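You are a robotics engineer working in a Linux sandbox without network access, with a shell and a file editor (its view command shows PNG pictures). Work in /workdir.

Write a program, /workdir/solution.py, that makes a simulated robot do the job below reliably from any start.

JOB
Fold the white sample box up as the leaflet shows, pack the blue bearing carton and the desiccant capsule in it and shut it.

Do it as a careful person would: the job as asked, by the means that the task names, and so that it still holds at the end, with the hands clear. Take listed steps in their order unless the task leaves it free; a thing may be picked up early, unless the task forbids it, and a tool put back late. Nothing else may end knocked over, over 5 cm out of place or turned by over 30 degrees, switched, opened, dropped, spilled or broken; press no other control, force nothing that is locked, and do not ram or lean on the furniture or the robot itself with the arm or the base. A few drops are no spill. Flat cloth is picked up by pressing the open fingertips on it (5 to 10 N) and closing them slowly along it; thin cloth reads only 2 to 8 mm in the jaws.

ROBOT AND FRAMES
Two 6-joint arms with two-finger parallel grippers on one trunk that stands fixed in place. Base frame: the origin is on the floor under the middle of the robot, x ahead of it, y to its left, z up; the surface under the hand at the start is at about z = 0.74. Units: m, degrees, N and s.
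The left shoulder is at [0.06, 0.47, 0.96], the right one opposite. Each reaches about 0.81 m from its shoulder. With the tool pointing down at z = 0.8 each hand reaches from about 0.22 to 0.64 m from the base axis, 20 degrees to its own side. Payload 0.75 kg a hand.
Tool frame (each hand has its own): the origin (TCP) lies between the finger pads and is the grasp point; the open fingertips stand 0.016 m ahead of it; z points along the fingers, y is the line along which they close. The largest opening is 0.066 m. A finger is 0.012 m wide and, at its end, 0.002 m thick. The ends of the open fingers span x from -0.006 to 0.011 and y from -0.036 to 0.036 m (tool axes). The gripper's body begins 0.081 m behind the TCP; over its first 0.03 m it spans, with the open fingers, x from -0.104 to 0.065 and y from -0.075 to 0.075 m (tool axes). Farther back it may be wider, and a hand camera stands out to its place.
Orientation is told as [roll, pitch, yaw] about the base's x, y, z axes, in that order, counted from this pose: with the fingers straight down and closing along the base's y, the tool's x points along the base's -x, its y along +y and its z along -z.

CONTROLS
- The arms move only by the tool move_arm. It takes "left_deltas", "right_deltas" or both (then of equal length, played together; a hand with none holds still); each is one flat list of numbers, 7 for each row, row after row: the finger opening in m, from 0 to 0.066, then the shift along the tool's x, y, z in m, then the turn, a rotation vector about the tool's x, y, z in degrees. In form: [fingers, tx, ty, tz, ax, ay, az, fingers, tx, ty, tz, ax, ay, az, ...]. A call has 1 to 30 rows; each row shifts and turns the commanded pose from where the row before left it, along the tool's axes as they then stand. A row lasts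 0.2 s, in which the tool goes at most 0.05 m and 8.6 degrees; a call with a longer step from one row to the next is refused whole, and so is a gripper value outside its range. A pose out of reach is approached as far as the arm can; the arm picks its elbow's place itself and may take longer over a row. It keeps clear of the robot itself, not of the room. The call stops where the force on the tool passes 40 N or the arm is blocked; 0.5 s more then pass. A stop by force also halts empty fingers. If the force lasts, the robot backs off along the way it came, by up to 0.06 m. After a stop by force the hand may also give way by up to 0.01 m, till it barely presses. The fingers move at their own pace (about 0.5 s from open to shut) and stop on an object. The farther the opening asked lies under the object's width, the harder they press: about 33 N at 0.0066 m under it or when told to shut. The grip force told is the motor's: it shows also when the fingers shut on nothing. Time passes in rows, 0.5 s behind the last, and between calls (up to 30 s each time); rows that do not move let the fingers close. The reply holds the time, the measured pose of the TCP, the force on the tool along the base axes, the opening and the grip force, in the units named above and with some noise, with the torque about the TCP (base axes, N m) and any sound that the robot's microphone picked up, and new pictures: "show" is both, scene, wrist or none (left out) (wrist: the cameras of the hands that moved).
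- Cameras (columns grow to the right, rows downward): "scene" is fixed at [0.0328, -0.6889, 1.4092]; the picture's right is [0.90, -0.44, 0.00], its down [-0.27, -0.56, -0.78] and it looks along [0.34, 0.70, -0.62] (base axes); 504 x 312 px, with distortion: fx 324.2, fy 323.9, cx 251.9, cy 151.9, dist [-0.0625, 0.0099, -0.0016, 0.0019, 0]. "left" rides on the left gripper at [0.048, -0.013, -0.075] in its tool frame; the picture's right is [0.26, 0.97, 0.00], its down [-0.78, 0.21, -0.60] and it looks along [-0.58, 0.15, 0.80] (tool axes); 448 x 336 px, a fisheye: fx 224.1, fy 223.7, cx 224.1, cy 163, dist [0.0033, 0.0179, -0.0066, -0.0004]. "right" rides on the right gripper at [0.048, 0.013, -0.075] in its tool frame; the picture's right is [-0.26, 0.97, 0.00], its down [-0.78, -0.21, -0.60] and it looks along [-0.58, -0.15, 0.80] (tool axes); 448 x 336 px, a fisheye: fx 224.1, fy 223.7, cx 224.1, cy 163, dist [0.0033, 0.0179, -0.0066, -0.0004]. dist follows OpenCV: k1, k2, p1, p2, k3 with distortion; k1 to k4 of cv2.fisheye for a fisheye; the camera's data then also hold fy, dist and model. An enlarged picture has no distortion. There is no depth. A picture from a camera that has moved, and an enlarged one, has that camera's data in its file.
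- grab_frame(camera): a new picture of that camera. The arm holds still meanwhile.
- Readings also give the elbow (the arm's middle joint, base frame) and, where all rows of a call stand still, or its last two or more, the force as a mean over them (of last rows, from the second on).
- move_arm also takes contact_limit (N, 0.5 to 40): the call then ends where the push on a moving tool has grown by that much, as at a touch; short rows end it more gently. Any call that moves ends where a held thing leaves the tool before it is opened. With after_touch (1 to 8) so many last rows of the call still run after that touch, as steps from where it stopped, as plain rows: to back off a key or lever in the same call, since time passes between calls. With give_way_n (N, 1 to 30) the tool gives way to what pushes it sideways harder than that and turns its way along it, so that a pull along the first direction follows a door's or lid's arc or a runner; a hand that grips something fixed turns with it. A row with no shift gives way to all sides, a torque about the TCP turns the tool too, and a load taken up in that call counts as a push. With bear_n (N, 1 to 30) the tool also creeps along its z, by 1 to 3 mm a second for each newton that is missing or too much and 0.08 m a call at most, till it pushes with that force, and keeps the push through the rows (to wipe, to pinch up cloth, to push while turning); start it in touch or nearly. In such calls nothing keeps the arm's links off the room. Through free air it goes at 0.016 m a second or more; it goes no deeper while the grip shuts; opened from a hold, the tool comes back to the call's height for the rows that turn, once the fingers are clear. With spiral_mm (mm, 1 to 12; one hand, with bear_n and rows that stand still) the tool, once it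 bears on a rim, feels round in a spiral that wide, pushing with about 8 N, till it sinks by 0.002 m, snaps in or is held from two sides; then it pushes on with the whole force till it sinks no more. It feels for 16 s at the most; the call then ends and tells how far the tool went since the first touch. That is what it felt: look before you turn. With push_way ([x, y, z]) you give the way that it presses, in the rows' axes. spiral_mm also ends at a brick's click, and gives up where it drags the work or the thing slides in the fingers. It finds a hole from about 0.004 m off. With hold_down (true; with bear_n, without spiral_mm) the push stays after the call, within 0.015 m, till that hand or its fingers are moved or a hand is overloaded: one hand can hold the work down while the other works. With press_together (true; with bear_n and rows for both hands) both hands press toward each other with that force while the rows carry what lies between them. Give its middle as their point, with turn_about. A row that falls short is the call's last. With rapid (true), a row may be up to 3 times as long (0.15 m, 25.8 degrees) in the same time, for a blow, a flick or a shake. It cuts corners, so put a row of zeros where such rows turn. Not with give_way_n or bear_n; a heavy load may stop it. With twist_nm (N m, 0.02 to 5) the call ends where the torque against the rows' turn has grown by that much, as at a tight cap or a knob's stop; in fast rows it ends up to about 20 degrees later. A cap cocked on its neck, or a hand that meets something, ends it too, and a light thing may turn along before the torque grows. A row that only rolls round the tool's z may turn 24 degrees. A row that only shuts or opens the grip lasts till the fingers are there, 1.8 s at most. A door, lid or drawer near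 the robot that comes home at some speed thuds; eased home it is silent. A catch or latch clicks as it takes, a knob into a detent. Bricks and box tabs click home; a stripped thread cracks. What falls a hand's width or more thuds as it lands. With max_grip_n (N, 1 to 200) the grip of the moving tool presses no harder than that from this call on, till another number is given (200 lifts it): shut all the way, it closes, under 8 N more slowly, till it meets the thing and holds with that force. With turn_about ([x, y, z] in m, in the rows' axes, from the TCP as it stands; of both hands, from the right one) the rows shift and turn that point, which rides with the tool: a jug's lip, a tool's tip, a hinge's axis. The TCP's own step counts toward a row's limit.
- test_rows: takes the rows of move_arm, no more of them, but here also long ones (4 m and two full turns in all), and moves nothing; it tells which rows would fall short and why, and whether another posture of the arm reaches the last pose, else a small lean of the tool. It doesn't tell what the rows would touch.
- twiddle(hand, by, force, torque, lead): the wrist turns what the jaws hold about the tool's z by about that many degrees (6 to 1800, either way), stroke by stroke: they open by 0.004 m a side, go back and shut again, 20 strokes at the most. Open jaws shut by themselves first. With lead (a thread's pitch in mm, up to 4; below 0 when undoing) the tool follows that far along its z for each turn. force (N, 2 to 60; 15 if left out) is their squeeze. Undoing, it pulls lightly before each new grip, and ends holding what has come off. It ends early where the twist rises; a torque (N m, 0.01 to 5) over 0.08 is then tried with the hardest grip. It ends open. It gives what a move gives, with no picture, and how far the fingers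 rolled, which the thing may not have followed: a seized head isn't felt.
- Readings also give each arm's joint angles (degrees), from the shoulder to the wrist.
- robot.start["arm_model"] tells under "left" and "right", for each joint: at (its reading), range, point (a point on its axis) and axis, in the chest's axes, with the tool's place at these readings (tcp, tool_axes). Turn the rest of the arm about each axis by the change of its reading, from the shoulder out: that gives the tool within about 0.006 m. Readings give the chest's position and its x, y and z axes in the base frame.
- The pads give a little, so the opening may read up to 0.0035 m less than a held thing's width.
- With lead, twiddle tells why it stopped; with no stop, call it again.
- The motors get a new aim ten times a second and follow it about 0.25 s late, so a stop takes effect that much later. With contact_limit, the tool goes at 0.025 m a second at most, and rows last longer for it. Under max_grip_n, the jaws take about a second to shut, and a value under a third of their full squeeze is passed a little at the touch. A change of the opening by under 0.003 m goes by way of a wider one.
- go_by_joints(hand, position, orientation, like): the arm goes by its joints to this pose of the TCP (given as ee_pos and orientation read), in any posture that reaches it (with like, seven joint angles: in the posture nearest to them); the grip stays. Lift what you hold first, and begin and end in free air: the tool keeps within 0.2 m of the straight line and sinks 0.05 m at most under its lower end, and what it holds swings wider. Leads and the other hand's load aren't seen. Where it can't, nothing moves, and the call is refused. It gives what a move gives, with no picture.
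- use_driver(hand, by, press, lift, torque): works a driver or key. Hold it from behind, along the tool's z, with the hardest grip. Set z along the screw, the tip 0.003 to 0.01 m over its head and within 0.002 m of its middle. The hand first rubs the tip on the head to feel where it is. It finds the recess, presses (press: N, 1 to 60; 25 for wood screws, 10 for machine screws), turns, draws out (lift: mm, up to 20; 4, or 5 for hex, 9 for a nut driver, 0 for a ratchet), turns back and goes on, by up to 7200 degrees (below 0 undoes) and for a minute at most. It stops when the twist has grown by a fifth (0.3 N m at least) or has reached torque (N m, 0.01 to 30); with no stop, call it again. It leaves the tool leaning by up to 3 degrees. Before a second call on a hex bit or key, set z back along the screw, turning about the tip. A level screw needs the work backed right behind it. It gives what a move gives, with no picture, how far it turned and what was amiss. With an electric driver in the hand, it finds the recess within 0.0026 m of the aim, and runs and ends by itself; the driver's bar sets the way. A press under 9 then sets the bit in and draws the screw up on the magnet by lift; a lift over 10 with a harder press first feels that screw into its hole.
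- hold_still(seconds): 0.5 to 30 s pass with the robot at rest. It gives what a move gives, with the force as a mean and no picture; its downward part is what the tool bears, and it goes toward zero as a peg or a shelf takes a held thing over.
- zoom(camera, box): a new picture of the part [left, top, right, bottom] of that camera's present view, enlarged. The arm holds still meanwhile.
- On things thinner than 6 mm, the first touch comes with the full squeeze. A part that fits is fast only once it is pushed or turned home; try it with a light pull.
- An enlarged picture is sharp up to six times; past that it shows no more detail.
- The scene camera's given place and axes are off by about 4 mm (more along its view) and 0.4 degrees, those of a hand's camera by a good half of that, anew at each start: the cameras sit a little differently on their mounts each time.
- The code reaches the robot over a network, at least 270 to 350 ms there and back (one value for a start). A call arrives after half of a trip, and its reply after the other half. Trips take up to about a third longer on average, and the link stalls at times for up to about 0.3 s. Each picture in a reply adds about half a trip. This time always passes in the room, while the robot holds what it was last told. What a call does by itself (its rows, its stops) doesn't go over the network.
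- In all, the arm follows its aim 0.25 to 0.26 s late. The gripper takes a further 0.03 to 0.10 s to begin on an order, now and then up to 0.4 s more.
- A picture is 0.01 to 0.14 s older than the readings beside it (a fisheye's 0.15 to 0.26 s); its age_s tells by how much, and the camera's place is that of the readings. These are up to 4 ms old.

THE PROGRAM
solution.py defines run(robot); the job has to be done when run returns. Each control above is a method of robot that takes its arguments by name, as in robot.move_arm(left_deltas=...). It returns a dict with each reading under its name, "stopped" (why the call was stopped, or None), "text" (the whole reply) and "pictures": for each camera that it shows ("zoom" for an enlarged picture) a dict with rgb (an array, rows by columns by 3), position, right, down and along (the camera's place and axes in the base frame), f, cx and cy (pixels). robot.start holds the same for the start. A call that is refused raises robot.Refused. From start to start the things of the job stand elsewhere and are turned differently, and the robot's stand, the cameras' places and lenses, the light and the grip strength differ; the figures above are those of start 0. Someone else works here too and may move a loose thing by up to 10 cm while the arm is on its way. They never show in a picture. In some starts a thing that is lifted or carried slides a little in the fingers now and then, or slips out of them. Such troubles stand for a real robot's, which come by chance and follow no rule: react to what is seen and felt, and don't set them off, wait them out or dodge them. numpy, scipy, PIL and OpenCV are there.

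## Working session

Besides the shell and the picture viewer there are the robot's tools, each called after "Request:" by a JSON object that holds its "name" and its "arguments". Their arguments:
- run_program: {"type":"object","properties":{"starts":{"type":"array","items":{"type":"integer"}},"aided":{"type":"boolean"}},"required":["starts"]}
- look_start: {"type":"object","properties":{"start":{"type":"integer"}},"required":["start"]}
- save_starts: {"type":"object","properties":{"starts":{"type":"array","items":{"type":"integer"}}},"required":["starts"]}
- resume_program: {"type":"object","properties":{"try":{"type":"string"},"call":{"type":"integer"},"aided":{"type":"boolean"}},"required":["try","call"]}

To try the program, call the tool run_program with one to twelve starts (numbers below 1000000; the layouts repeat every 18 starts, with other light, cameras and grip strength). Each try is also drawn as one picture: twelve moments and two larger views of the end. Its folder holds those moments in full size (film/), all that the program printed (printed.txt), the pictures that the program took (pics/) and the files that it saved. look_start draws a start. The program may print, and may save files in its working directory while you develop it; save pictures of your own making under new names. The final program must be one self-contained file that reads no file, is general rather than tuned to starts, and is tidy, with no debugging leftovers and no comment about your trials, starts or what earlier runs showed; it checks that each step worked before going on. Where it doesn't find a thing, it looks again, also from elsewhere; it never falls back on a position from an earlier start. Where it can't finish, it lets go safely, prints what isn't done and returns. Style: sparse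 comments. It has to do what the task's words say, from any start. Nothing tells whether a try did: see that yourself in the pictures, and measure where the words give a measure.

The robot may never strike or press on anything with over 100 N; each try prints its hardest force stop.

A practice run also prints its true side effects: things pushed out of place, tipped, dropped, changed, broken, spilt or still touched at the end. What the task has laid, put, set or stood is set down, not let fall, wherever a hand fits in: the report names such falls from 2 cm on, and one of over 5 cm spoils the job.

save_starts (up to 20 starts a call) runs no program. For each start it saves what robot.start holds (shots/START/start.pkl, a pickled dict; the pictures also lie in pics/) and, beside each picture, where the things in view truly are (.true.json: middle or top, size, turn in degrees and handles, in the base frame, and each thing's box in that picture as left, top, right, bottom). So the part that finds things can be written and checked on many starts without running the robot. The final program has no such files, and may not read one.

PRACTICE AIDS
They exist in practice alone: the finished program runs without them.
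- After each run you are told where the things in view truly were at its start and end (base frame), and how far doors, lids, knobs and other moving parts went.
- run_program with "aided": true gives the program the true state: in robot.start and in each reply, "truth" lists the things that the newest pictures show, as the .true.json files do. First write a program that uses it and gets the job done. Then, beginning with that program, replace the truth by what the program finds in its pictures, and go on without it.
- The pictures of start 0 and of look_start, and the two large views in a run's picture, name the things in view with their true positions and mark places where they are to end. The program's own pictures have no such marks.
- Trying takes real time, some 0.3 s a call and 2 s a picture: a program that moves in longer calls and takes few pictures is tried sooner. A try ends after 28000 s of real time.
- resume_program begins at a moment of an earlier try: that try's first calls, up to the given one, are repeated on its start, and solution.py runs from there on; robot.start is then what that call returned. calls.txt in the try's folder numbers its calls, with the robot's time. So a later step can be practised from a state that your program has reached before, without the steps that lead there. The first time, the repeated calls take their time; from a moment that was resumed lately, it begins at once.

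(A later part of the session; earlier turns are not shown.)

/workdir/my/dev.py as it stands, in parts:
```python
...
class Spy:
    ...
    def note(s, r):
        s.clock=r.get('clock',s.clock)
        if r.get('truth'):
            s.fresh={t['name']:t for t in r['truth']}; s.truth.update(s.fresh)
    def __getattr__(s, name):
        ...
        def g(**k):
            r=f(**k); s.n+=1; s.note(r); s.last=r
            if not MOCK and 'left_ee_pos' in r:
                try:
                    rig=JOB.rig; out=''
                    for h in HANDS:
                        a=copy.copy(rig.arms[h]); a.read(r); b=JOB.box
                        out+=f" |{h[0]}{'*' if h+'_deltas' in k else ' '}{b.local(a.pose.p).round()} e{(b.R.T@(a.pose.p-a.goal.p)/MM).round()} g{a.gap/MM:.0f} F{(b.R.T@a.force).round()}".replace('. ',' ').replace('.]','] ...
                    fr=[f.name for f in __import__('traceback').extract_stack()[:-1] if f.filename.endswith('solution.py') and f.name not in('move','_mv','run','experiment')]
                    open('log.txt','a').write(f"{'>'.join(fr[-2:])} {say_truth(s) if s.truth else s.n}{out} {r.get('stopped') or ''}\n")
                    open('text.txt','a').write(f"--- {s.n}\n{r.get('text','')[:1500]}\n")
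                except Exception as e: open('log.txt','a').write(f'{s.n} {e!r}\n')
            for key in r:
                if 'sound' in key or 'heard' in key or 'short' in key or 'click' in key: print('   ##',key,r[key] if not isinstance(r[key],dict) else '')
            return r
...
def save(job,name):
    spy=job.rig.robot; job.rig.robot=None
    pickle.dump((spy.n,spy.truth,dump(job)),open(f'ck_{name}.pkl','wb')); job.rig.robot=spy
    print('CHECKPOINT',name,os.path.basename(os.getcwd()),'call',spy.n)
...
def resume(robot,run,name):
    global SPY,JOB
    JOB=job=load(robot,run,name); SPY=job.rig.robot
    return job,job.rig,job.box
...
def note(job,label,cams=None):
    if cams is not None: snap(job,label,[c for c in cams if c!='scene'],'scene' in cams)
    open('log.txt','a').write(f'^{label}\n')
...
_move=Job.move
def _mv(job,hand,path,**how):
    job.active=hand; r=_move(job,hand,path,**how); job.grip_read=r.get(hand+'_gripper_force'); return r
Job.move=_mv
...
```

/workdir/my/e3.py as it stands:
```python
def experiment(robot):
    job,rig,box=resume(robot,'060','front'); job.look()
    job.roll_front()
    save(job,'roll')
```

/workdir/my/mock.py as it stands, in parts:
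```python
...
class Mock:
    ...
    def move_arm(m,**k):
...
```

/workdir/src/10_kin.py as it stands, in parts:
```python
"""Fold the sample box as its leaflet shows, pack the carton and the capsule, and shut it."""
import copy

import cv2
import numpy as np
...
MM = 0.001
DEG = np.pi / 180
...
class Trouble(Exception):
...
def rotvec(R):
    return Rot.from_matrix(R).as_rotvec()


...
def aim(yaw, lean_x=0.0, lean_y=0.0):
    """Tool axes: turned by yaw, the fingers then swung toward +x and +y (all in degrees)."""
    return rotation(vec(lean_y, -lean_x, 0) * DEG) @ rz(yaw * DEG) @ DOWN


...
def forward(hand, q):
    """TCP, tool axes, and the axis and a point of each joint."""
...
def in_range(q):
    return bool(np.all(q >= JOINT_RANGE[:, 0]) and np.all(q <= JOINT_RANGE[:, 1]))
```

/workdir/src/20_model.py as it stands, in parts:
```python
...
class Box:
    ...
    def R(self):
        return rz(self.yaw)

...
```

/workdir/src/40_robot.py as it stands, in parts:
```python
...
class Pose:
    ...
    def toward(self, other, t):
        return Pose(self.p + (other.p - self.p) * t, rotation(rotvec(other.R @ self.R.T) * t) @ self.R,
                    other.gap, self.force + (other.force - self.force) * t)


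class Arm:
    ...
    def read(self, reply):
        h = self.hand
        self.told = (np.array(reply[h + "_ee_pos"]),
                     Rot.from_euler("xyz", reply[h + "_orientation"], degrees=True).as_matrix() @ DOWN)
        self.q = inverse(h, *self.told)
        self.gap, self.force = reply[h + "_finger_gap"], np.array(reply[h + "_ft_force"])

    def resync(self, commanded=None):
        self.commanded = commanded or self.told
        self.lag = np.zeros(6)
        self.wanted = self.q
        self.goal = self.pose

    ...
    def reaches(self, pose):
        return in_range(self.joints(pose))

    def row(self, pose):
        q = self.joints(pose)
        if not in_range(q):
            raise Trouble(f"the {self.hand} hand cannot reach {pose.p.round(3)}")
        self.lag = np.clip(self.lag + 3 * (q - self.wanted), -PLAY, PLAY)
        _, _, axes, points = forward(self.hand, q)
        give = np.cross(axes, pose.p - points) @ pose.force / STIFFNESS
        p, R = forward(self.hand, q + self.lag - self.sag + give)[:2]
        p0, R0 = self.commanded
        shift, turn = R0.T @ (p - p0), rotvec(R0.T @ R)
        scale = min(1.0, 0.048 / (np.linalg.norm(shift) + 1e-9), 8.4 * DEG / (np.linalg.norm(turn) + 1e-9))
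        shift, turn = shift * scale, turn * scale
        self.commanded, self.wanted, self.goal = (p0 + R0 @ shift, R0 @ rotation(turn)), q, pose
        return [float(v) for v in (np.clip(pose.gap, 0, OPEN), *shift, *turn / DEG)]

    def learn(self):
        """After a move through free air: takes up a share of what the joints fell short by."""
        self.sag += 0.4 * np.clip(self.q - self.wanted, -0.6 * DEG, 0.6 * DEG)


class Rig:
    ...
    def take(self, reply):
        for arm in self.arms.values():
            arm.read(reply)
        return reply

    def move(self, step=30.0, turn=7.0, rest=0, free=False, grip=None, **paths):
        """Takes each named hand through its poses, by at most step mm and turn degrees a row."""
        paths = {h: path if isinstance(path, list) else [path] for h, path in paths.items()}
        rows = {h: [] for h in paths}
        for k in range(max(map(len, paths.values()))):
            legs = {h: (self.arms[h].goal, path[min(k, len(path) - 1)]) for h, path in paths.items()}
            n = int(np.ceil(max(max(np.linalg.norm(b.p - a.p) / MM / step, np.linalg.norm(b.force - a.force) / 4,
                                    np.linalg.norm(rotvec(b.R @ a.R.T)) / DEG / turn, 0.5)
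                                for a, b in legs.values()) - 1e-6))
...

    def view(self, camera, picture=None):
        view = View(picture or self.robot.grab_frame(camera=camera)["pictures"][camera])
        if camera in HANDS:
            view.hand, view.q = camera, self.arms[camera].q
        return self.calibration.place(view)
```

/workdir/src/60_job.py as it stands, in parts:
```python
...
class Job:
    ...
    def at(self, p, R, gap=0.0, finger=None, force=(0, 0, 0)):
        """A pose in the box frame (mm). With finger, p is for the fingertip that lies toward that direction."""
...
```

```bash
cd /workdir && cat src/30_cam.py src/35_hand.py; cat my/mock.py my/log.sh my/lib.py build.py
```

```text
# ---------------------------------------------------------------- cameras

class View:
    """A picture with its lens and the camera's pose (columns of R: right, down, along)."""

    def __init__(self, picture):
        self.rgb = np.asarray(picture["rgb"])
        self.size = vec(self.rgb.shape[1], self.rgb.shape[0])
        self.focal = vec(picture["f"], picture.get("fy", picture["f"]))
        self.centre = vec(picture["cx"], picture["cy"])
        self.model, self.dist = picture.get("model"), picture.get("dist")
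        self.told_p = np.array(picture["position"], float)
        self.told_R = Rot.from_matrix(np.array([picture[k] for k in ("right", "down", "along")]).T).as_matrix()
        self.p, self.R = self.told_p, self.told_R
        self.hand = self.q = None
        self.white = cv2.GaussianBlur(self.rgb.min(2).astype(np.float32), (0, 0), 0.6)

    def lens(self, c):
        x, y, z = c[..., 0], c[..., 1], c[..., 2]
        if self.model == "fisheye":
            r = np.hypot(x, y) + 1e-12
            t = np.minimum(np.arctan2(r, z), 1.5)
            k, t2 = self.dist, t * t
            s = t * (1 + t2 * (k[0] + t2 * (k[1] + t2 * (k[2] + t2 * k[3])))) / r
            a, b = x * s, y * s
        else:
            z = np.maximum(z, 1e-3)
            a, b = x / z, y / z
            if self.dist is not None:
                k1, k2, p1, p2, k3 = self.dist
                r2 = np.minimum(a * a + b * b, 2.0)
                g = 1 + r2 * (k1 + r2 * (k2 + r2 * k3))
                a, b = (a * g + 2 * p1 * a * b + p2 * (r2 + 2 * a * a),
                        b * g + p1 * (r2 + 2 * b * b) + 2 * p2 * a * b)
        return np.stack([a, b], -1) * self.focal + self.centre

    def project(self, points):
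        return self.lens((points - self.p) @ self.R)

    def rays(self, pixels):
        d = (np.asarray(pixels, float).reshape(-1, 2) - self.centre) / self.focal
        if self.model == "fisheye":
            r = np.hypot(d[:, 0], d[:, 1]) + 1e-12
            t, k = r.copy(), self.dist
            for _ in range(8):
                t2 = t * t
                t = r / (1 + t2 * (k[0] + t2 * (k[1] + t2 * (k[2] + t2 * k[3]))))
            c = np.c_[d * (np.sin(t) / r)[:, None], np.cos(t)]
        else:
            if self.dist is not None:
                d = cv2.undistortPoints(d[:, None], np.eye(3), np.asarray(self.dist, float))[:, 0]
            c = np.c_[d, np.ones(len(d))]
        return c @ self.R.T

    def on_plane(self, pixels, z):
        d = self.rays(pixels)
        return self.p + d * ((z - self.p[2]) / np.minimum(d[:, 2], -1e-3))[:, None]

    def shows(self, pixels, margin=3):
        ok = np.all((pixels > margin) & (pixels < self.size - 1 - margin), -1)
        if self.model == "fisheye":
            ok &= np.linalg.norm((pixels - self.centre) / self.focal, axis=-1) < 1.03
        return ok

    def sample(self, pixels, image=None):
        image = self.white if image is None else image
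        return map_coordinates(image, [pixels[..., 1], pixels[..., 0]], order=1, mode="nearest")


def image_normals(view, points, along, outward):
    pixels = view.project(points)
    t = view.project(points + along * 1e-4) - pixels
    n = np.stack([t[:, 1], -t[:, 0]], 1) / (np.linalg.norm(t, axis=1)[:, None] + 1e-12)
    return pixels, n * np.where(((view.project(points + outward * 1e-4) - pixels) * n).sum(1) < 0, -1, 1)[:, None]


def steepest_fall(view, pixels, normals, reach):
    """Along each normal: offset of the steepest fall in whiteness, and the values before and behind it."""
    steps = np.arange(-reach - 3, reach + 3.01, 0.5)
    line = pixels[:, None] + steps[None, :, None] * normals[:, None]
    value = view.sample(line)
    fall = value[:, :-4] - value[:, 4:]
    i, k = np.arange(len(pixels)), fall[:, 4:-4].argmax(1) + 4
    a, b, c = fall[i, k - 1], fall[i, k], fall[i, k + 1]
    offset = steps[k + 2] + 0.5 * np.clip(0.5 * (a - c) / np.minimum(a - 2 * b + c, -1e-6), -1, 1)
    ok = view.shows(line[:, 0]) & view.shows(line[:, -1]) & (b >= a) & (b >= c)
    return offset, value[i, k - 1], value[i, k + 7], b * ok


def jacobian(f, x, steps):
    base = f(x)
    return base, np.stack([(f(x + np.eye(len(x))[k] * s) - base) / s for k, s in enumerate(steps)], -1)


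def flat_outline(box):
    cut = EDGE_ACROSS < 0
    R, t = box.frames()["floor"]
    return (EDGE_POINT[cut] + EZ * HALF) @ R.T + t, EDGE_OUT[cut] @ R.T


def outline_score(view, white, inner, outer):
    """How well bright card inside and darker table outside bear out an outline, given in camera axes."""
    a, b = view.lens(inner), view.lens(outer)
    ok = view.shows(a) & view.shows(b)
    a, b = [np.clip(np.rint(u), 0, view.size - 1).astype(int) for u in (a, b)]
    card, table = white[a[..., 1], a[..., 0]], white[b[..., 1], b[..., 0]]
    return (np.clip(card - table, -20, 40) * (ok & (table > 0.25 * card))).sum(-1)


def locate_camera(view, box, spread):
    """Moves the view's pose onto the flat blank's outline; gives the information matrix of the fit, or None."""
    points, out = flat_outline(box)
    white = cv2.GaussianBlur(view.white, (0, 0), 1.5)
    inner, outer = [(points[::4] + out[::4] * d - view.p) @ view.R for d in (-6 * MM, 6 * MM)]
    grid, rolls = np.arange(-spread, spread + 0.1, 0.6), np.arange(-spread, spread + 0.1, 2.0)
    turns = Rot.from_rotvec(np.stack(np.meshgrid(grid, grid, rolls), -1).reshape(-1, 3) * DEG).as_matrix()
    view.R = view.R @ turns[outline_score(view, white, inner @ turns, outer @ turns).argmax()]
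    p0, R0 = view.p, view.R
    weak = np.diag(1 / vec(*[0.03] * 3, *[0.2] * 3) ** 2)
    for reach in (8, 6, 4, 3, 2, 2, 2):
        pixels, normals = image_normals(view, points, np.cross(EZ, out), out)
        offset, card, table, fall = steepest_fall(view, pixels, normals, reach)
        ok = (fall > 12) & (table > 0.22 * card) & (card > 110)
        if ok.sum() < 80:
            return None
        P, n = points[ok], normals[ok]
        _, J = jacobian(lambda x: (view.lens((P - view.p - x[:3]) @ rotation(x[3:]) @ view.R) * n).sum(1),
                        np.zeros(6), [1e-5] * 6)
        x, r = np.zeros(6), offset[ok]
        drift = np.r_[view.p - p0, rotvec(view.R @ R0.T)]
        for _ in range(6):
            w = 1 / (1 + ((r - J @ x) / max(0.4, reach / 5)) ** 2)
            info = (J.T * w) @ J
            x = np.linalg.solve(info + weak, (J.T * w) @ r - weak @ drift)
        view.p, view.R = view.p + x[:3], rotation(x[3:]) @ view.R
    return info if (np.abs(r - J @ x) < 0.6).sum() > max(80, 0.7 * len(r)) else None


def finger_outline(gap):
    """Points on the outline of the fingers' ends as the hand's camera sees it: place, direction, outward side."""
    lines = (((-0.8, 0, 16), (1, 0, 0), (0, -1, 0), np.linspace(2, 7.7, 8)),
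             ((-0.8, 0, 16), (-0.352, 0.094, -1), (-1, -1, 0), np.linspace(3, 20, 10)),
             ((8.9, 2.7, 16), (0.205, 0.417, -1), (1, 0, 1), np.linspace(3, 20, 10)))
    found = [(((vec(*a) + vec(*d) * t) * MM + EY * gap / 2) * m, unit(d) * m, unit(out) * m)
             for m in (vec(1, 1, 1), vec(1, -1, 1)) for a, d, out, ts in lines for t in ts]
    return [np.array(column) for column in zip(*found)]


def locate_fingers(view):
    """Where the point between the open fingertips lies in the axes of the hand's camera, or None."""
    p, R = forward(view.hand, view.q)[:2]
    eye = copy.copy(view)
    eye.p, eye.R = R.T @ (view.told_p - p), R.T @ view.told_R
    eye.white = 255 - cv2.GaussianBlur(view.rgb.max(2).astype(np.float32), (0, 0), 0.6)
    points, along, out = finger_outline(OPEN)
    normals = image_normals(eye, points, along, out)[1]
    grid = np.stack(np.meshgrid(*[np.arange(-9, 9.1) * MM] * 3), -1).reshape(-1, 3)
    u = eye.lens((points - eye.p - grid[:, None]) @ eye.R)
    eye.p = eye.p + grid[np.clip(eye.sample(u - 2 * normals) - eye.sample(u + 2 * normals), -10, 40).sum(1).argmax()]
    for reach in (3, 2, 2):
        offset, _, _, fall = steepest_fall(eye, eye.project(points), normals, reach)
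        _, J = jacobian(lambda x: (eye.lens((points - eye.p - x) @ eye.R) * normals).sum(1), np.zeros(3), [1e-5] * 3)
        w = (fall > 15) / (1 + (offset / reach * 2) ** 2)
        eye.p = eye.p + np.linalg.solve((J.T * w) @ J + np.eye(3), (J.T * w) @ offset)
    return (TIP - eye.p) @ eye.R if ((fall > 15) & (np.abs(offset) < 0.6)).sum() >= 46 else None


class Calibration:
    """Offsets of the joints' readings and of the cameras' mounts, fitted to sightings of the flat blank."""

    ARM_PRIOR = np.r_[vec(1.5, 1, 1, 3, 2.5, 3) * DEG, [2.5 * MM] * 3, [0.3 * DEG] * 3]
    PRIOR = np.r_[ARM_PRIOR, ARM_PRIOR, [7 * MM] * 3, [0.5 * DEG] * 3]
    FLOOR = np.diag(np.r_[[0.3 * MM] * 3, [0.04 * DEG] * 3] ** 2)

    def __init__(self):
        self.x = np.zeros(30)
        self.sightings, self.tips = [], []

    def part(self, hand, x=None):
        x = self.x if x is None else x
        return {"left": x[:12], "right": x[12:24], None: x[24:]}[hand]

    def offsets(self, hand):
        return self.part(hand)[:6]

    def camera(self, view, x=None):
        c = self.part(view.hand, x)
        if view.hand is None:
            return view.told_p + c[:3], rotation(c[3:]) @ view.told_R
        p0, R0 = forward(view.hand, view.q)[:2]
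        p, R = forward(view.hand, view.q + c[:6])[:2]
        return p + R @ (R0.T @ (view.told_p - p0) + c[6:9]), R @ rotation(c[9:]) @ R0.T @ view.told_R

    def place(self, view):
        view.p, view.R = self.camera(view)
        return view

    def add(self, view, box, info):
        """Takes in a camera pose found against the box, and corrects the offsets and the box."""
        weight = np.linalg.cholesky(np.linalg.inv(np.linalg.inv(info + np.eye(6)) * 0.5 ** 2 + self.FLOOR)).T
        turn = np.kron(np.eye(2), box.R)
        self.sightings.append((view, box.local(view.p) * MM, box.R.T @ view.R, weight @ turn))
        tip = locate_fingers(view) if view.hand else None
        if tip is not None:
            self.tips.append((view, tip))
        x = np.r_[self.x, box.x, box.y, box.yaw]
        for _ in range(3):
            r, J = jacobian(self.misfit, x, [1e-6] * 33)
            x = x - np.linalg.lstsq(J, r, rcond=None)[0]
        self.x, (box.x, box.y, box.yaw) = x[:30], x[30:]
        return np.abs(self.misfit(x)[-6:]).max()

    def misfit(self, x):
        box, out = Box(*x[30:]), [x[:30] / self.PRIOR]
        for view, tip in self.tips:
            p, R = self.camera(view, x[:30])
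            tcp, axes = forward(view.hand, view.q + self.part(view.hand, x[:30])[:6])[:2]
            out.append(((tcp + axes @ TIP - p) @ R - tip) / (0.5 * MM))
        for view, seen_p, seen_R, weight in self.sightings:
            p, R = self.camera(view, x[:30])
            turn = cv2.Rodrigues(box.R.T @ R @ seen_R.T)[0][:, 0]
            out.append(weight @ np.r_[box.local(p) * MM - seen_p, turn])
        return np.concatenate(out)


# ---------------------------------------------------------------- the shape of the arms

def block(x0, x1, y0, y1, z0, z1):
    return np.array([(x, y, z) for x in (x0, x1) for y in (y0, y1) for z in (z0, z1)], float)


FINGER = np.array([(x, y, z) for z, xs, ys in ((16, (-1, 8.8), (0, 2.5)), (-41, (-24, 24), (4, 25)),
                                               (-51, (-25, 25), (4.5, 25.5))) for x in xs for y in ys])
FINGER_ROOT = block(-20, 20, 5, 25.5, -81, -51)
BODY = [np.r_[block(-20, 20, -76, 76, -104, -76), block(-34, 34, -20, 20, -104, -98)],
        block(-24, 24, -22, 22, -160, -104),
        block(-24, 24, -32, 32, -225, -160),
        np.r_[block(-107, -100, -22, 22, -122, -95), block(-70, -62, -22, 22, -138, -113)],
        block(-70, -24, -12, 12, -138, -122)]
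LENS = block(38, 64, -13, 13, -92, -66)


def hand_parts(hand, gap):
    """Convex pieces of a hand in its tool frame; the first two are the fingers."""
    sides = [(part + EY * gap / MM / 2) * vec(1, s, 1) for part in (FINGER, FINGER_ROOT) for s in (1, -1)]
    return [part * MM for part in sides + BODY + [LENS + EY * (13 if hand == "right" else -13)]]


def arm_parts(hand, q, gap):
    p, R, axes, points = forward(hand, q)
    parts = [part @ R.T + p for part in hand_parts(hand, gap)]
    for a, b in ((points[2], points[3]), (points[1], points[2])):
        along = unit(b - a)
        frame = np.array([along, axes[1], np.cross(along, axes[1])])
        parts.append(block(-0.03, np.linalg.norm(b - a) + 0.02, -0.04, 0.04, -0.035, 0.035) @ frame + a)
    return parts


# kinematic dry run with clearances: python3 my/mock.py START
import sys,pickle,json,runpy,os,inspect,numpy as np,mujoco,cv2
from scipy.spatial.transform import Rotation as Rot
from scipy.spatial import ConvexHull
os.makedirs('/tmp/mock',exist_ok=True); os.chdir('/tmp/mock')
G=runpy.run_path('/workdir/solution.py'); G=G['run'].__globals__; G['MOCK']=True
s=int(sys.argv[1]); os.environ['START']=str(s); H=G['HANDS']; blk=G['block']; LIM=float(os.environ.get('LIM',12))
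parts={}; LX=float(os.environ.get('LX',.52))
for h in H:
    for n,p in zip('f+ f- root+ root- rail motor wrist bracket strut lens'.split(),G['hand_parts'](h,0)): parts[h[0]+':'+n]=p
    parts[h[0]+':fore']=blk(-.03,.32,-.04,.04,-.035,.035)
for n in G['NAMES']: o=G['PANELS'][n][3]; parts['b:'+n]=np.r_[np.c_[o,0*o[:,0]-.0014],np.c_[o,0*o[:,0]+.0014]]
parts['w:plate']=blk(-.1,.18,-.7,.7,.80,.833); parts['w:table']=blk(.17,1,-.8,.8,.6,.74)
parts['w:leaflet']=np.array([(x,y,z) for y in(-.4,.15) for x,z in((LX,.74),(LX+.193,.74),(LX+.13,1.005))])
xml='<mujoco><asset>'+''.join(f'<mesh name="{n}" vertex="{" ".join(map(str,p.ravel()))}"/>' for n,p in parts.items())+'</asset><worldbody>'+''.join(f'<body mocap="true"><geom type="mesh" mesh="{n}"/></body>' for n in parts)+'</worldbody></mujoco>'
M=mujoco.MjModel.from_xml_string(xml); D=mujoco.MjData(M); N=list(parts); ID={n:i for i,n in enumerate(N)}; PL={n:(np.eye(3),np.zeros(3)) for n in N}
def put(n,R,p): PL[n]=(R,p); D.mocap_pos[ID[n]]=p; D.mocap_quat[ID[n]]=np.roll(Rot.from_matrix(R).as_quat(),1)
def place(job,gaps):
    for h in H:
        q=job.rig.arms[h].q+job.rig.calibration.offsets(h); p,R,ax,pt=G['forward'](h,q)
        for n in N:
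            if n[0]==h[0] and n[2:]!='fore': put(n,R,p+R[:,1]*gaps[h]/2*{'+':1,'-':-1}.get(n[-1],0))
        a=G['unit'](pt[3]-pt[2]); put(h[0]+':fore',np.array([a,ax[1],np.cross(a,ax[1])]).T,pt[2])
    if job.box:
        for n,(R,t) in job.box.frames().items(): put('b:'+n,R,t)
    mujoco.mj_kinematics(M,D)
def pairs(hs):
    L=[n for n in N if n[0]=='l']; R=[n for n in N if n[0]=='r']; B=[n for n in N if n[0]=='b']; A=[n for n in L+R if n[0] in [h[0] for h in hs]]; body=[n for n in A if n[2:] not in('f+','f-')]
    return {'hands':[(a,b) for a in L for b in R],'plate':[(a,'w:plate') for a in A],'leaflet':[(a,'w:leaflet') for a in A],'table':[(a,'w:table') for a in body],'box':[(a,b) for a in body for b in B]}
def dist(a,b):
    i,j=ID[a],ID[b]
    if np.linalg.norm(D.geom_xpos[i]-D.geom_xpos[j])>M.geom_rbound[i]+M.geom_rbound[j]+.03: return 30
    d=mujoco.mj_geomDistance(M,D,i,j,.03,None)*1000
    return 30 if d==0 else d
PICS=[]
def draw(job,label):
    ims=[]; c=job.box.at(0,-30,70)
    for az,el in ((180,8),(125,35)):
        d=G['rz'](np.radians(az-180))@np.array([np.cos(np.radians(el)),0,-np.sin(np.radians(el))]); r=G['unit'](np.cross(d,[0,0,1])); V=np.array([r,np.cross(d,r),d]); F=[]
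        for n in N:
            if n[0]=='w' or n[2:]=='fore': continue
            R,p=PL[n]; P=(parts[n]@R.T+p-c)@V.T; hl=ConvexHull(P)
            for t,e in zip(hl.simplices,hl.equations):
                if e[2]<0: F.append((P[t,2].mean()+.2*(n=='b:floor'),P[t,:2],np.array({'l':(200,120,60),'r':(60,120,200),'b':(235,235,235)}[n[0]])*(.45+.55*abs(e[:3]@[.3,.6,.74]))))
        im=np.full((260,400,3),255,np.uint8)
        for _,P,col in sorted(F,key=lambda f:-f[0]): cv2.fillConvexPoly(im,np.rint((P*800+(200,160))*8).astype(np.int32),col.tolist(),cv2.LINE_AA,3)
        cv2.putText(im,label,(3,14),0,.5,(0,0,255),1); ims.append(im)
    PICS.append(np.hstack(ims))
def caller():
    return '<'.join(f'{f.function}:{f.lineno}' for f in inspect.stack(0)[2:] if f.filename.endswith('solution.py') and f.function not in('move','g','run','experiment'))
class Mock:
    class Refused(Exception): pass
    def __init__(m):
        m.start=pickle.load(open(f'/workdir/shots/{s}/start.pkl','rb'))
        m.truth=list({t['name']:t for c in ['scene','left','right'] for t in json.load(open(f'/workdir/shots/{s}/pics/000_{c}.true.json'))['things']}.values())
        m.start['truth']=m.truth; m.r={k:v for k,v in m.start.items() if k!='pictures'}; m.r['stopped']=None; m.r['text']=''
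        m.P={h:(np.array(m.r[h+'_ee_pos']),Rot.from_euler('xyz',m.r[h+'_orientation'],degrees=True).as_matrix()@G['DOWN']) for h in H}
    def set(m,h,p,R):
        m.P[h]=p,R; m.r[h+'_ee_pos']=p; m.r[h+'_orientation']=Rot.from_matrix(R@G['DOWN']).as_euler('xyz',degrees=True)
    def move_arm(m,**k):
        hs=[h for h in H if h+'_deltas' in k]; rows={h:np.reshape(k[h+'_deltas'],(-1,7)) for h in hs}; job=G['JOB']; best={}; PP=pairs(hs); jump=0; lim=99
        for i in range(len(rows[hs[0]])):
            for h in hs:
                p,R=m.P[h]; row=rows[h][i]; m.set(h,p+R@row[1:4],R@G['rotation'](np.radians(row[4:]))); m.r[h+'_finger_gap']=row[0]
                a=job.rig.arms[h]; q0=a.q; a.read(m.r); jump=max(jump,np.abs(a.q-q0).max()); J=G['JOINT_RANGE']; mg=np.degrees(np.minimum(a.q-J[:,0],J[:,1]-a.q))
                if mg.min()<best.get('joint',(LIM*.7,))[0]: best['joint']=(mg.min(),h,f'q{mg.argmin()+1}')
            place(job,{h:m.r[h+'_finger_gap'] for h in H})
            for key,pp in PP.items():
                d=min((dist(a,b),a,b) for a,b in pp)
                if d[0]<best.get(key,(LIM,))[0]: best[key]=d
        if jump>.3: best['jump']=(np.degrees(jump),'','')
        if best: print('  !',caller(),' '.join(f'{k}={v[0]:.0f}({v[1]} {v[2]})' for k,v in best.items()))
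        m.r['clock']+=len(rows[hs[0]])*.2+.85
        return dict(m.r)
    def hold_still(m,seconds): return dict(m.r)
    def grab_frame(m,camera): return {'pictures':{camera:m.start['pictures'][camera]}}
    def zoom(m,camera,box): return {'pictures':{'zoom':m.start['pictures'][camera]}}
m=Mock()
G['locate_camera']=lambda *a:None
G['sheet']=lambda *a:None
for k in('PLAY','SAG'): G[k]=np.zeros(6)
G['STIFFNESS']=np.full(6,1e9)
if 'load' in G:
    ld=G['load']
    def load(robot,*a):
        tr=m.start.pop('truth'); m.r.pop('truth'); job=ld(robot,*a)
        for h,arm in job.rig.arms.items():
            arm.sag=np.zeros(6); arm.lag=np.zeros(6); arm.commanded=G['forward'](h,arm.wanted)[:2]; m.set(h,*arm.commanded); m.r[h+'_finger_gap']=arm.goal.gap; arm.read(m.r)
        return job
    G['load']=load
G['Arm'].learn=lambda s:None
G['Job'].note=lambda job,label,*a,**k:draw(job,label)
G['Job'].look=lambda job,*a,**k:None
G['run'](m)
print('clock',round(m.r['clock']))
if PICS:
    PICS=PICS[-12:]; PICS+=[PICS[0]*0+255]*(len(PICS)%2); cv2.imwrite('/workdir/my/mock.png',np.vstack([np.hstack(PICS[k:k+2]) for k in range(0,len(PICS),2)]))
#!/bin/bash
# compact log of the newest (or given) run
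d=${2:-$(ls -d runs/* | tail -1)}
grep -v '>go \[' $d/log.txt | tr '\n' '~' | sed 's/~\^/ ^/g' | tr '~' '\n' | tail -${1:-30} | sed -E 's/ z0\.74[0-3]//; s/ tilt0//; s/ [fn]BE=-?[01]\?? / /g; s/ [fn]BE=-?[01]\?? / /g; s/\[ +/[/g; s/  +/ /g; s/ \|[lr] \[[^|]*F\[([^]]*)\]//; s/box 0//; s/\|[0-9]+s\]/]/' | cut -c1-220
import glob,sys,pickle,json
exec(''.join(open(f).read() for f in sorted(glob.glob('/workdir/src/*.py'))))
np.set_printoptions(suppress=True, precision=3, linewidth=200)
sys.path.insert(0,'/workdir/my')
from mont import mont
def start(s): return pickle.load(open(f'/workdir/shots/{s}/start.pkl','rb'))
def truth(s): return {t['name']:t for c in ['scene','left','right'] for t in json.load(open(f'/workdir/shots/{s}/pics/000_{c}.true.json'))['things']}
def tbox(s):
    b=truth(s)['white sample box']; return Box(*b['centre'][:2],wrap((b['yaw']-180)*DEG))
def ortho(v,z,x0=0.0,x1=0.8,y0=-0.65,y1=0.55,res=0.003):
    Y,X=np.meshgrid(np.arange(y1,y0,-res),np.arange(x1,x0,-res)); uv=v.project(np.stack([X,Y,0*X+z],-1)).astype(np.float32)
    return cv2.remap(v.rgb[...,::-1],uv[...,0],uv[...,1],cv2.INTER_LINEAR)
import sys,glob
s=''.join(open(f).read() for f in sorted(glob.glob('/workdir/src/*.py')))
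if len(sys.argv)>1:
    s+='\n'+open('/workdir/my/dev.py').read()+'\n'+open(sys.argv[1]).read()
open('/workdir/solution.py','w').write(s.rstrip()+'\n')
compile(s,'solution.py','exec')
```

```bash
cd /workdir && cat runs/061_start3/log.txt | cut -c1-260; tail -30 runs/061_start3/text.txt | cut -c1-900
```

```text
roll_front>go [113|296s] box 0.349 -0.072 z0.741 -1.1 tilt0 F=44 T=8 I=12 far=84 fFE=85 fBE=-29 near=85 nFE=90 nBE=-34 nW=1 |l*[ 1 208 40] e[ 1 -3 2] g52 F[ 2 -1 4] |r [ -2 -45  3] e[0 1 0] g0 F[-4 -4 26] 
roll_front [114|299s] box 0.350 -0.072 z0.741 -1.1 tilt0 F=82 T=9 I=13 far=83 fFE=88 fBE=-29 near=85 nFE=90 nBE=-34 nW=1 |l*[ 2 99 64] e[2 2 0] g52 F[-6 9 4] |r [ -1 -45  3] e[1 1 0] g0 F[-3 -3 26] 
roll_front [115|303s] box 0.350 -0.072 z0.741 -1.1 tilt0 F=92 T=48 I=29 far=83 fFE=102 fBE=-29 near=84 nFE=106 nBE=-34 nW=1 |l*[ 2 66 48] e[ 2 6 -5] g60 F[-6 11 5] |r [ -1 -45  3] e[1 1 0] g0 F[-3 -3 26] 
^pressed
roll_front [116|304s] box 0.350 -0.072 z0.741 -1.1 tilt0 F=85 T=64 I=30 far=84 fFE=91 fBE=-29 near=84 nFE=90 nBE=-34 nW=1 |l*[ 2 68 44] e[ 2 5 -5] g50 F[-6 7 5] |r [ -1 -45  3] e[1 1 0] g0 F[-3 -2 26] 
^r176
roll_front [117|305s] box 0.350 -0.072 z0.741 -1.1 tilt0 F=84 T=67 I=37 far=85 fFE=89 fBE=-29 near=85 nFE=89 nBE=-34 nW=1 |l*[ 2 71 43] e[ 2 3 -3] g40 F[-5 5 6] |r [ -1 -45  3] e[1 1 0] g0 F[-4 -3 25] 
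^r188
roll_front [118|306s] box 0.350 -0.072 z0.741 -1.1 tilt0 F=89 T=72 I=43 far=87 fFE=92 fBE=-29 near=87 nFE=92 nBE=-34 nW=1 |l*[ 2 71 39] e[ 2 1 -4] g35 F[ 9 -11 -1] |r [ -2 -44  3] e[0 2 0] g0 F[-3 -3 3] stopped in row 3 (left hand): the held thing left the too
right_torque: [0.08, 0.12, 0.15]
right_finger_gap: 0.0
right_gripper_force: 21.0
right_joint angles: [39.3, 32.8, 0.0, 112.4, 57.7, 28.4, -10.9]
right_elbow: [0.2234, -0.3341, 1.1806]
left joints allow a turn about the tool's z of: [210.0, -140.0]
chest position: [-0.0002, -0.0, 0.9599]
chest axes: [[1.0, 0.0, 0.0004], [0.0, 1.0, 0.0], [-0.0004, 0.0, 1.0]]
--- 118
clock: 306.5
left_ee_pos: [0.3561, 0.0021, 0.7944]
left_orientation: [-16.8, -1.5, -3.5]
left_ft_force: [8.6, -11.5, -1.0]
left_torque: [0.14, 0.1, -0.09]
left_finger_gap: 0.0348
left_gripper_force: 1.2
left_joint angles: [54.3, 42.8, 0.0, 78.1, 13.3, 45.8, 42.4]
left_elbow: [0.2051, 0.2708, 1.1412]
right_ee_pos: [0.351, -0.1276, 0.76]
right_orientation: [29.8, 1.8, 0.3]
right_ft_force: [-2.7, -2.5, 2.9]
right_torque: [0.0, -0.21, -0.16]
right_finger_gap: 0.0
right_gripper_force: 20.7
right_joint angles: [39.3, 32.9, 0.0, 112.4, 57.8, 28.5, -11.0]
right_elbow: [0.2234, -0.3341, 1.1806]
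left joints allow a turn about the tool's z of: [210.0, -130.0]
chest position: [-0.0001, -0.0, 0.9599]
chest axes: [[1.0, 0.0, 0.0002], [0.0, 1.0, 0.0], [-0.0002, 0.0, 1.0]]
stopped in row 3 (left hand): the held thing left the tool; the commanded pose is now the measured one
```

```bash
cd /workdir && python3 - <<'EOF'
import re
s=open('src/40_robot.py').read()
a=s.index('    def move(self, step=30.0'); b=s.index('    def view(self, camera')
new='''    def move(self, step=30.0, turn=7.0, rest=0, free=False, grip=None, carrying=False, **paths):
        """Takes each named hand through its poses, by at most step mm and turn degrees a row."""
        paths = {h: path if isinstance(path, list) else [path] for h, path in paths.items()}
        plan, last = [], {h: self.arms[h].goal for h in paths}
        for k in range(max(map(len, paths.values()))):
            legs = {h: (last[h], path[min(k, len(path) - 1)]) for h, path in paths.items()}
            n = int(np.ceil(max(max(np.linalg.norm(b.p - a.p) / MM / step, np.linalg.norm(b.force - a.force) / 4,
                                    np.linalg.norm(rotvec(b.R @ a.R.T)) / DEG / turn, 0.5)
                                for a, b in legs.values()) - 1e-6))
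            plan += [{h: a.toward(b, (i + 1) / n) for h, (a, b) in legs.items()} for i in range(n)]
            last = plan[-1]
        plan += [last] * rest
        for poses in plan:
            for h, pose in poses.items():
                if not self.arms[h].reaches(pose):
                    raise Trouble(f"the {h} hand cannot reach {pose.p.round(3)}")
        while plan:
            plan = plan[self.play(plan[:30], grip, carrying):]
        if free:
            for h in paths:
                self.arms[h].learn()

    def play(self, plan, grip, carrying):
        """One call to the robot; gives the number of rows that were done."""
        goals = {h: arm.goal for h, arm in self.arms.items()}
        call = {h + "_deltas": sum((self.arms[h].row(poses[h]) for poses in plan), []) for h in plan[0]}
        reply = self.take(self.robot.move_arm(**call, **({"max_grip_n": grip} if grip else {})))
        stopped = reply["stopped"]
        if stopped:
            for arm in self.arms.values():
                arm.resync()
            if carrying or "left the tool" not in stopped:
                raise Trouble(stopped)
            # Card that eases off the fingers counts as a lost hold, and the stop takes the push off both hands.
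            row = re.search(r"row (\\d+)", stopped)
            done = int(np.clip(int(row[1]), 1, len(plan))) if row else len(plan)
            self.move(step=5, **(goals | plan[done - 1]))
            return done
        for h in plan[0]:
            if f"{h} hand out of reach" in reply["text"]:
                self.arms[h].resync(forward(h, self.arms[h].q - self.arms[h].sag)[:2])
                raise Trouble(f"the {h} hand fell short")
        return len(plan)

'''
s=s[:a]+new+s[b:]
s=s.replace('''        if not in_range(q):
            raise Trouble(f"the {self.hand} hand cannot reach {pose.p.round(3)}")
''','')
open('src/40_robot.py','w').write(s)
s=open('src/10_kin.py').read()
s=s.replace('import copy\n','import copy\nimport re\n')
open('src/10_kin.py','w').write(s)
s=open('my/dev.py').read()
s=s.replace("job.active=hand; r=_move(job,hand,path,**how); job.grip_read=r.get(hand+'_gripper_force'); return r","job.active=hand; return _move(job,hand,path,**how)")
s=s.replace("f.name not in('move','_mv','run','experiment')","f.name not in('move','play','_mv','run','experiment')")
open('my/dev.py','w').write(s)
s=open('my/mock.py').read()
s=s.replace("not in('move','g','run','experiment')","not in('move','play','_mv','g','run','experiment')")
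open('my/mock.py','w').write(s)
EOF
python3 build.py my/e3.py && LIM=4 LX=.60 python3 my/mock.py 3 | tail -5
```

```text
  ! roll_front:830 box=-7(l:root+ b:inner)
  ! roll_front:834 box=1(l:root+ b:inner)
CHECKPOINT roll mock call 122
clock 18
```

Request:
{"name": "resume_program", "arguments": {"try": "060_start3", "call": 112, "aided": true}}

```text
start 3: the program ran to its end; ended at 321 s after 19 calls; force stops 0; side effects: sample box is still touched; sample box front is still touched; sample box inner is still touched; picture: runs/062_start3/film.png
truly, at the start (base frame, m): white sample box middle [0.365, -0.04, 0.741], turned -171.0 degrees; blue bearing carton middle [0.42, 0.308, 0.75], turned -102.0 degrees; white sample box inside top [0.365, -0.042, 0.743], turned -171.0 degrees; desiccant capsule middle [0.245, 0.352, 0.75], turned 86.0 degrees; white sample box right side middle [0.265, -0.056, 0.741], turned to -0.0 degrees (shut 90.0, open 0.0); white sample box front wall middle [0.347, 0.065, 0.741], turned to -0.0 degrees (shut 90.0, open 0.0); white sample box left side middle [0.464, -0.023, 0.741], turned to -0.0 degrees (shut 90.0, open 0.0); white sample box wall top middle [0.343, 0.092, 0.741], turned to -0.0 degrees (shut 90.0, open 0.0); white sample box back wall middle [0.382, -0.145, 0.741], turned to -0.0 degrees (shut 90.0, open 0.0); white sample box right front ear middle [0.247, 0.05, 0.741], turned to -0.0 degrees (shut 90.0, open 0.0); white sample box right back ear middle [0.282, -0.161, 0.741], turned to 0.0 degrees (shut 90.0, open 0.0); white sample box inner wall middle [0.338, 0.12, 0.741], turned to 0.0 degrees (shut 90.0, open 0.0); white sample box left front ear middle [0.447, 0.083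, 0.741], turned to -0.0 degrees (shut 90.0, open 0.0); white sample box left back ear middle [0.482, -0.128, 0.741], turned to 0.0 degrees (shut 90.0, open 0.0); white sample box lid middle [0.399, -0.244, 0.741], turned to 0.0 degrees (shut 90.0, open 0.0); white sample box right lid wing middle [0.309, -0.262, 0.741], turned to 0.0 degrees (shut 90.0, open 0.0)
truly, at the end (base frame, m): white sample box middle [0.351, -0.075, 0.741], turned 179.0 degrees; blue bearing carton middle [0.42, 0.308, 0.75], turned -102.0 degrees; white sample box inside top [0.351, -0.077, 0.743], turned 179.0 degrees; desiccant capsule middle [0.245, 0.352, 0.75], turned 86.0 degrees; white sample box wall top middle [0.352, 0.004, 0.79], turned to 96.1 degrees (shut 90.0, open 0.0); white sample box inner wall middle [0.352, -0.009, 0.767], turned to 62.4 degrees (shut 90.0, open 0.0); white sample box front wall middle [0.352, 0.007, 0.766], turned to 89.4 degrees (shut 90.0, open 0.0); white sample box right front ear middle [0.305, 0.005, 0.766], turned to 89.6 degrees (shut 90.0, open 0.0); white sample box left front ear middle [0.4, 0.002, 0.766], turned to 89.6 degrees (shut 90.0, open 0.0); white sample box back wall middle [0.348, -0.181, 0.741], turned to 0.2 degrees (shut 90.0, open 0.0); white sample box left side middle [0.427, -0.077, 0.766], turned to 89.9 degrees (shut 90.0, open 0.0); white sample box right side middle [0.274, -0.073, 0.766], turned to 89.9 degrees (shut 90.0, open 0.0); white sample box left back ear middle [0.438, -0.179, 0.766], turned to -29.1 degrees (shut 90.0, open 0.0); white sample box right back ear middle [0.256, -0.174, 0.766], turned to -34.4 degrees (shut 90.0, open 0.0); white sample box lid middle [0.346, -0.282, 0.742], turned to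 -0.1 degrees (shut 90.0, open 0.0); white sample box left lid wing middle [0.436, -0.287, 0.742], turned to 0.3 degrees (shut 90.0, open 0.0)
truly, parts that move: white sample box right side turns from 90 (shut) to 0 (open) degrees: -0 at the start, -0 to 90 on the way, 89.9 at the end; white sample box front wall turns from 90 (shut) to 0 (open) degrees: -0 at the start, -0 to 91.6 on the way, 89.4 at the end; white sample box left side turns from 90 (shut) to 0 (open) degrees: -0 at the start, -0 to 90 on the way, 89.9 at the end; white sample box wall top turns from 90 (shut) to 0 (open) degrees: -0 at the start, -0 to 97.1 on the way, 96.1 at the end; white sample box back wall turns from 90 (shut) to 0 (open) degrees: -0 at the start, -0 to 0.3 on the way, 0.2 at the end; white sample box right front ear turns from 90 (shut) to 0 (open) degrees: -0 at the start, -0 to 105.7 on the way, 89.6 at the end; white sample box right back ear turns from 90 (shut) to 0 (open) degrees: 0 at the start, -34.4 to 0 on the way, -34.4 at the end; white sample box inner wall turns from 90 (shut) to 0 (open) degrees: 0 at the start, 0 to 62.4 on the way, 62.4 at the end
CHECKPOINT roll 062_start3 call 131
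```

```bash
cd /workdir && my/log.sh 30
```

```text
roll_front [114] .350 -0.072 -1.1 F=82 T=9 I=13 far=83 fFE=88 fBE=-29 near=85 nFE=90 nBE=-34 nW=1? |l*[2 99 64] e[2 2 0] g52 F[-6 9 4] 
roll_front [115] .350 -0.072 -1.1 F=92 T=48 I=29 far=83 fFE=102 fBE=-29 near=84 nFE=106 nBE=-34 nW=1? |l*[2 66 48] e[2 6 -5] g60 F[-6 11 5] ^pressed
roll_front [116] .350 -0.072 -1.1 F=85 T=64 I=30 far=84 fFE=91 fBE=-29 near=84 nFE=90 nBE=-34 nW=1? |l*[2 68 44] e[2 5 -5] g50 F[-6 7 5] ^r176
roll_front [117] .350 -0.072 -1.1 F=84 T=67 I=37 far=85 fFE=89 fBE=-29 near=85 nFE=89 nBE=-34 nW=1? |l*[2 71 43] e[2 3 -3] g40 F[-5 5 6] ^r188
roll_front [118] .350 -0.072 -1.1 F=89 T=72 I=43 far=87 fFE=92 fBE=-29 near=87 nFE=92 nBE=-34 nW=1? |l*[2 71 39] e[2 1 -4] g35 F[9 -11 -1] stopped in row 3 (left hand): the held thing left the tool; the commanded pose is
roll_front [119] .350 -0.072 -1.1 F=86 T=74 I=38 far=87 fFE=89 fBE=-29 near=87 nFE=89 nBE=-34 nW=1? |l*[0 72 42] e[0 2 0] g33 F[-6 10 4] |r*[-1 -45 3] e[1 1 0] g0 F[7 7 17] ^r203
roll_front [121] .350 -0.072 -1.1 F=90 T=76 I=41 far=88 fFE=94 fBE=-29 near=88 nFE=94 nBE=-34 nW=1 |l*[0 70 41] e[0 -1 5] g29 F[-6 12 7] ^r220
roll_front [123] .350 -0.072 -1.1 F=89 T=79 I=43 far=88 fFE=91 fBE=-29 near=88 nFE=91 nBE=-34 nW=1 |l*[0 71 37] e[0 -1 10] g37 F[10 -14 -1] stopped in row 3 (left hand): the held thing left the tool; the commanded pose i
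roll_front [124] .350 -0.074 -1.1 F=89 T=90 I=40 far=89 fFE=90 fBE=-29 near=89 nFE=90 nBE=-34 nW=1 |l*[1 71 38] e[1 -1 11] g24 F[7 -11 4] |r*[-1 -46 3] e[1 0 0] g0 F[-2 -1 2] stopped in row 3 (left hand): the held thing 
roll_front [125] .350 -0.074 -1.1 F=90 T=94 I=42 far=90 fFE=91 fBE=-29 near=90 nFE=92 nBE=-34 nW=1? |l*[1 71 35] e[1 -1 5] g24 F[-7 13 7] |r*[-1 -46 3] e[1 -0 0] g0 F[3 5 16] 
roll_front [126] .350 -0.074 -1.1 F=90 T=96 I=51 far=90 fFE=90 fBE=-29 near=90 nFE=90 nBE=-34 nW=1? |l*[-4 70 28] e[-4 -2 1] g23 F[-1 4 8] |r*[-1 -47 3] e[1 -1 0] g0 F[3 4 24] ^r240
roll_front [128] .351 -0.075 -1.1 F=90 T=97 I=60 far=90 fFE=90 fBE=-29 near=90 nFE=90 nBE=-34 nW=1? |l*[-5 71 27] e[-5 -3 9] g18 F[-12 22 15] ^r258
roll_front [130] .351 -0.075 -1.1 F=90 T=96 I=62 far=90 fFE=90 fBE=-29 near=90 nFE=90 nBE=-34 nW=1? |l*[-5 72 27] e[-5 -7 13] g17 F[4 -8 8] ^r272
```

View /workdir/my/sheet.png

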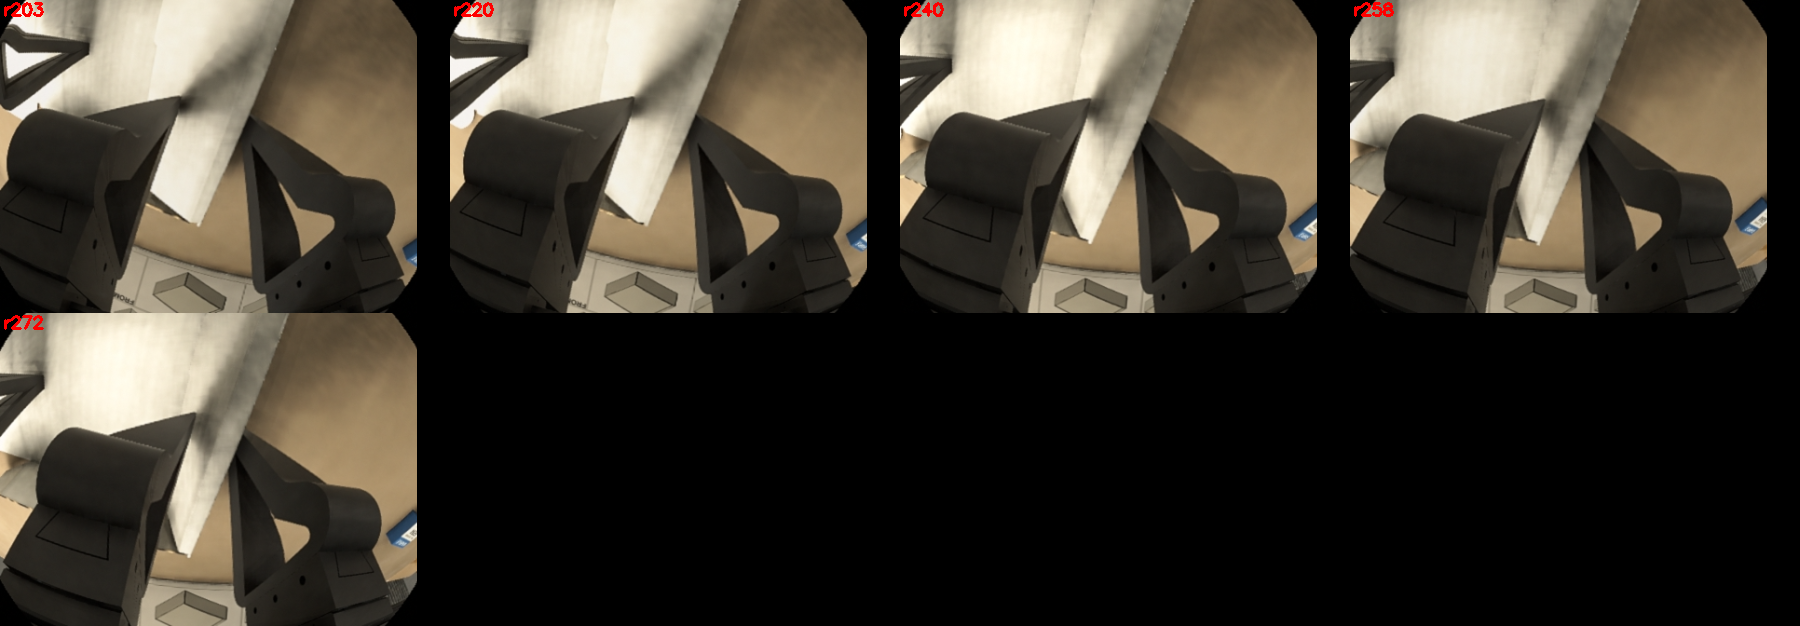

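```bash
cd /workdir && cat > my/e3.py <<'EOF'
def experiment(robot):
    job,rig,box=resume(robot,'062','roll'); job.look()
    P=lambda z,gap,y=78.2: job.at((0,y,z),aim(0),gap)
    job.move('left',P(24,12),step=3); job.note('12',['left'])
    job.move('left',P(24,7),step=3); job.note('7',['left'])
    job.move('left',P(24,0),step=3,rest=2); job.note('0',['left'])
    job.move('left',P(24,30),step=3,rest=2); job.note('open',['left'])
    save(job,'click')
EOF
python3 build.py my/e3.py
```

```text
(no output)
```

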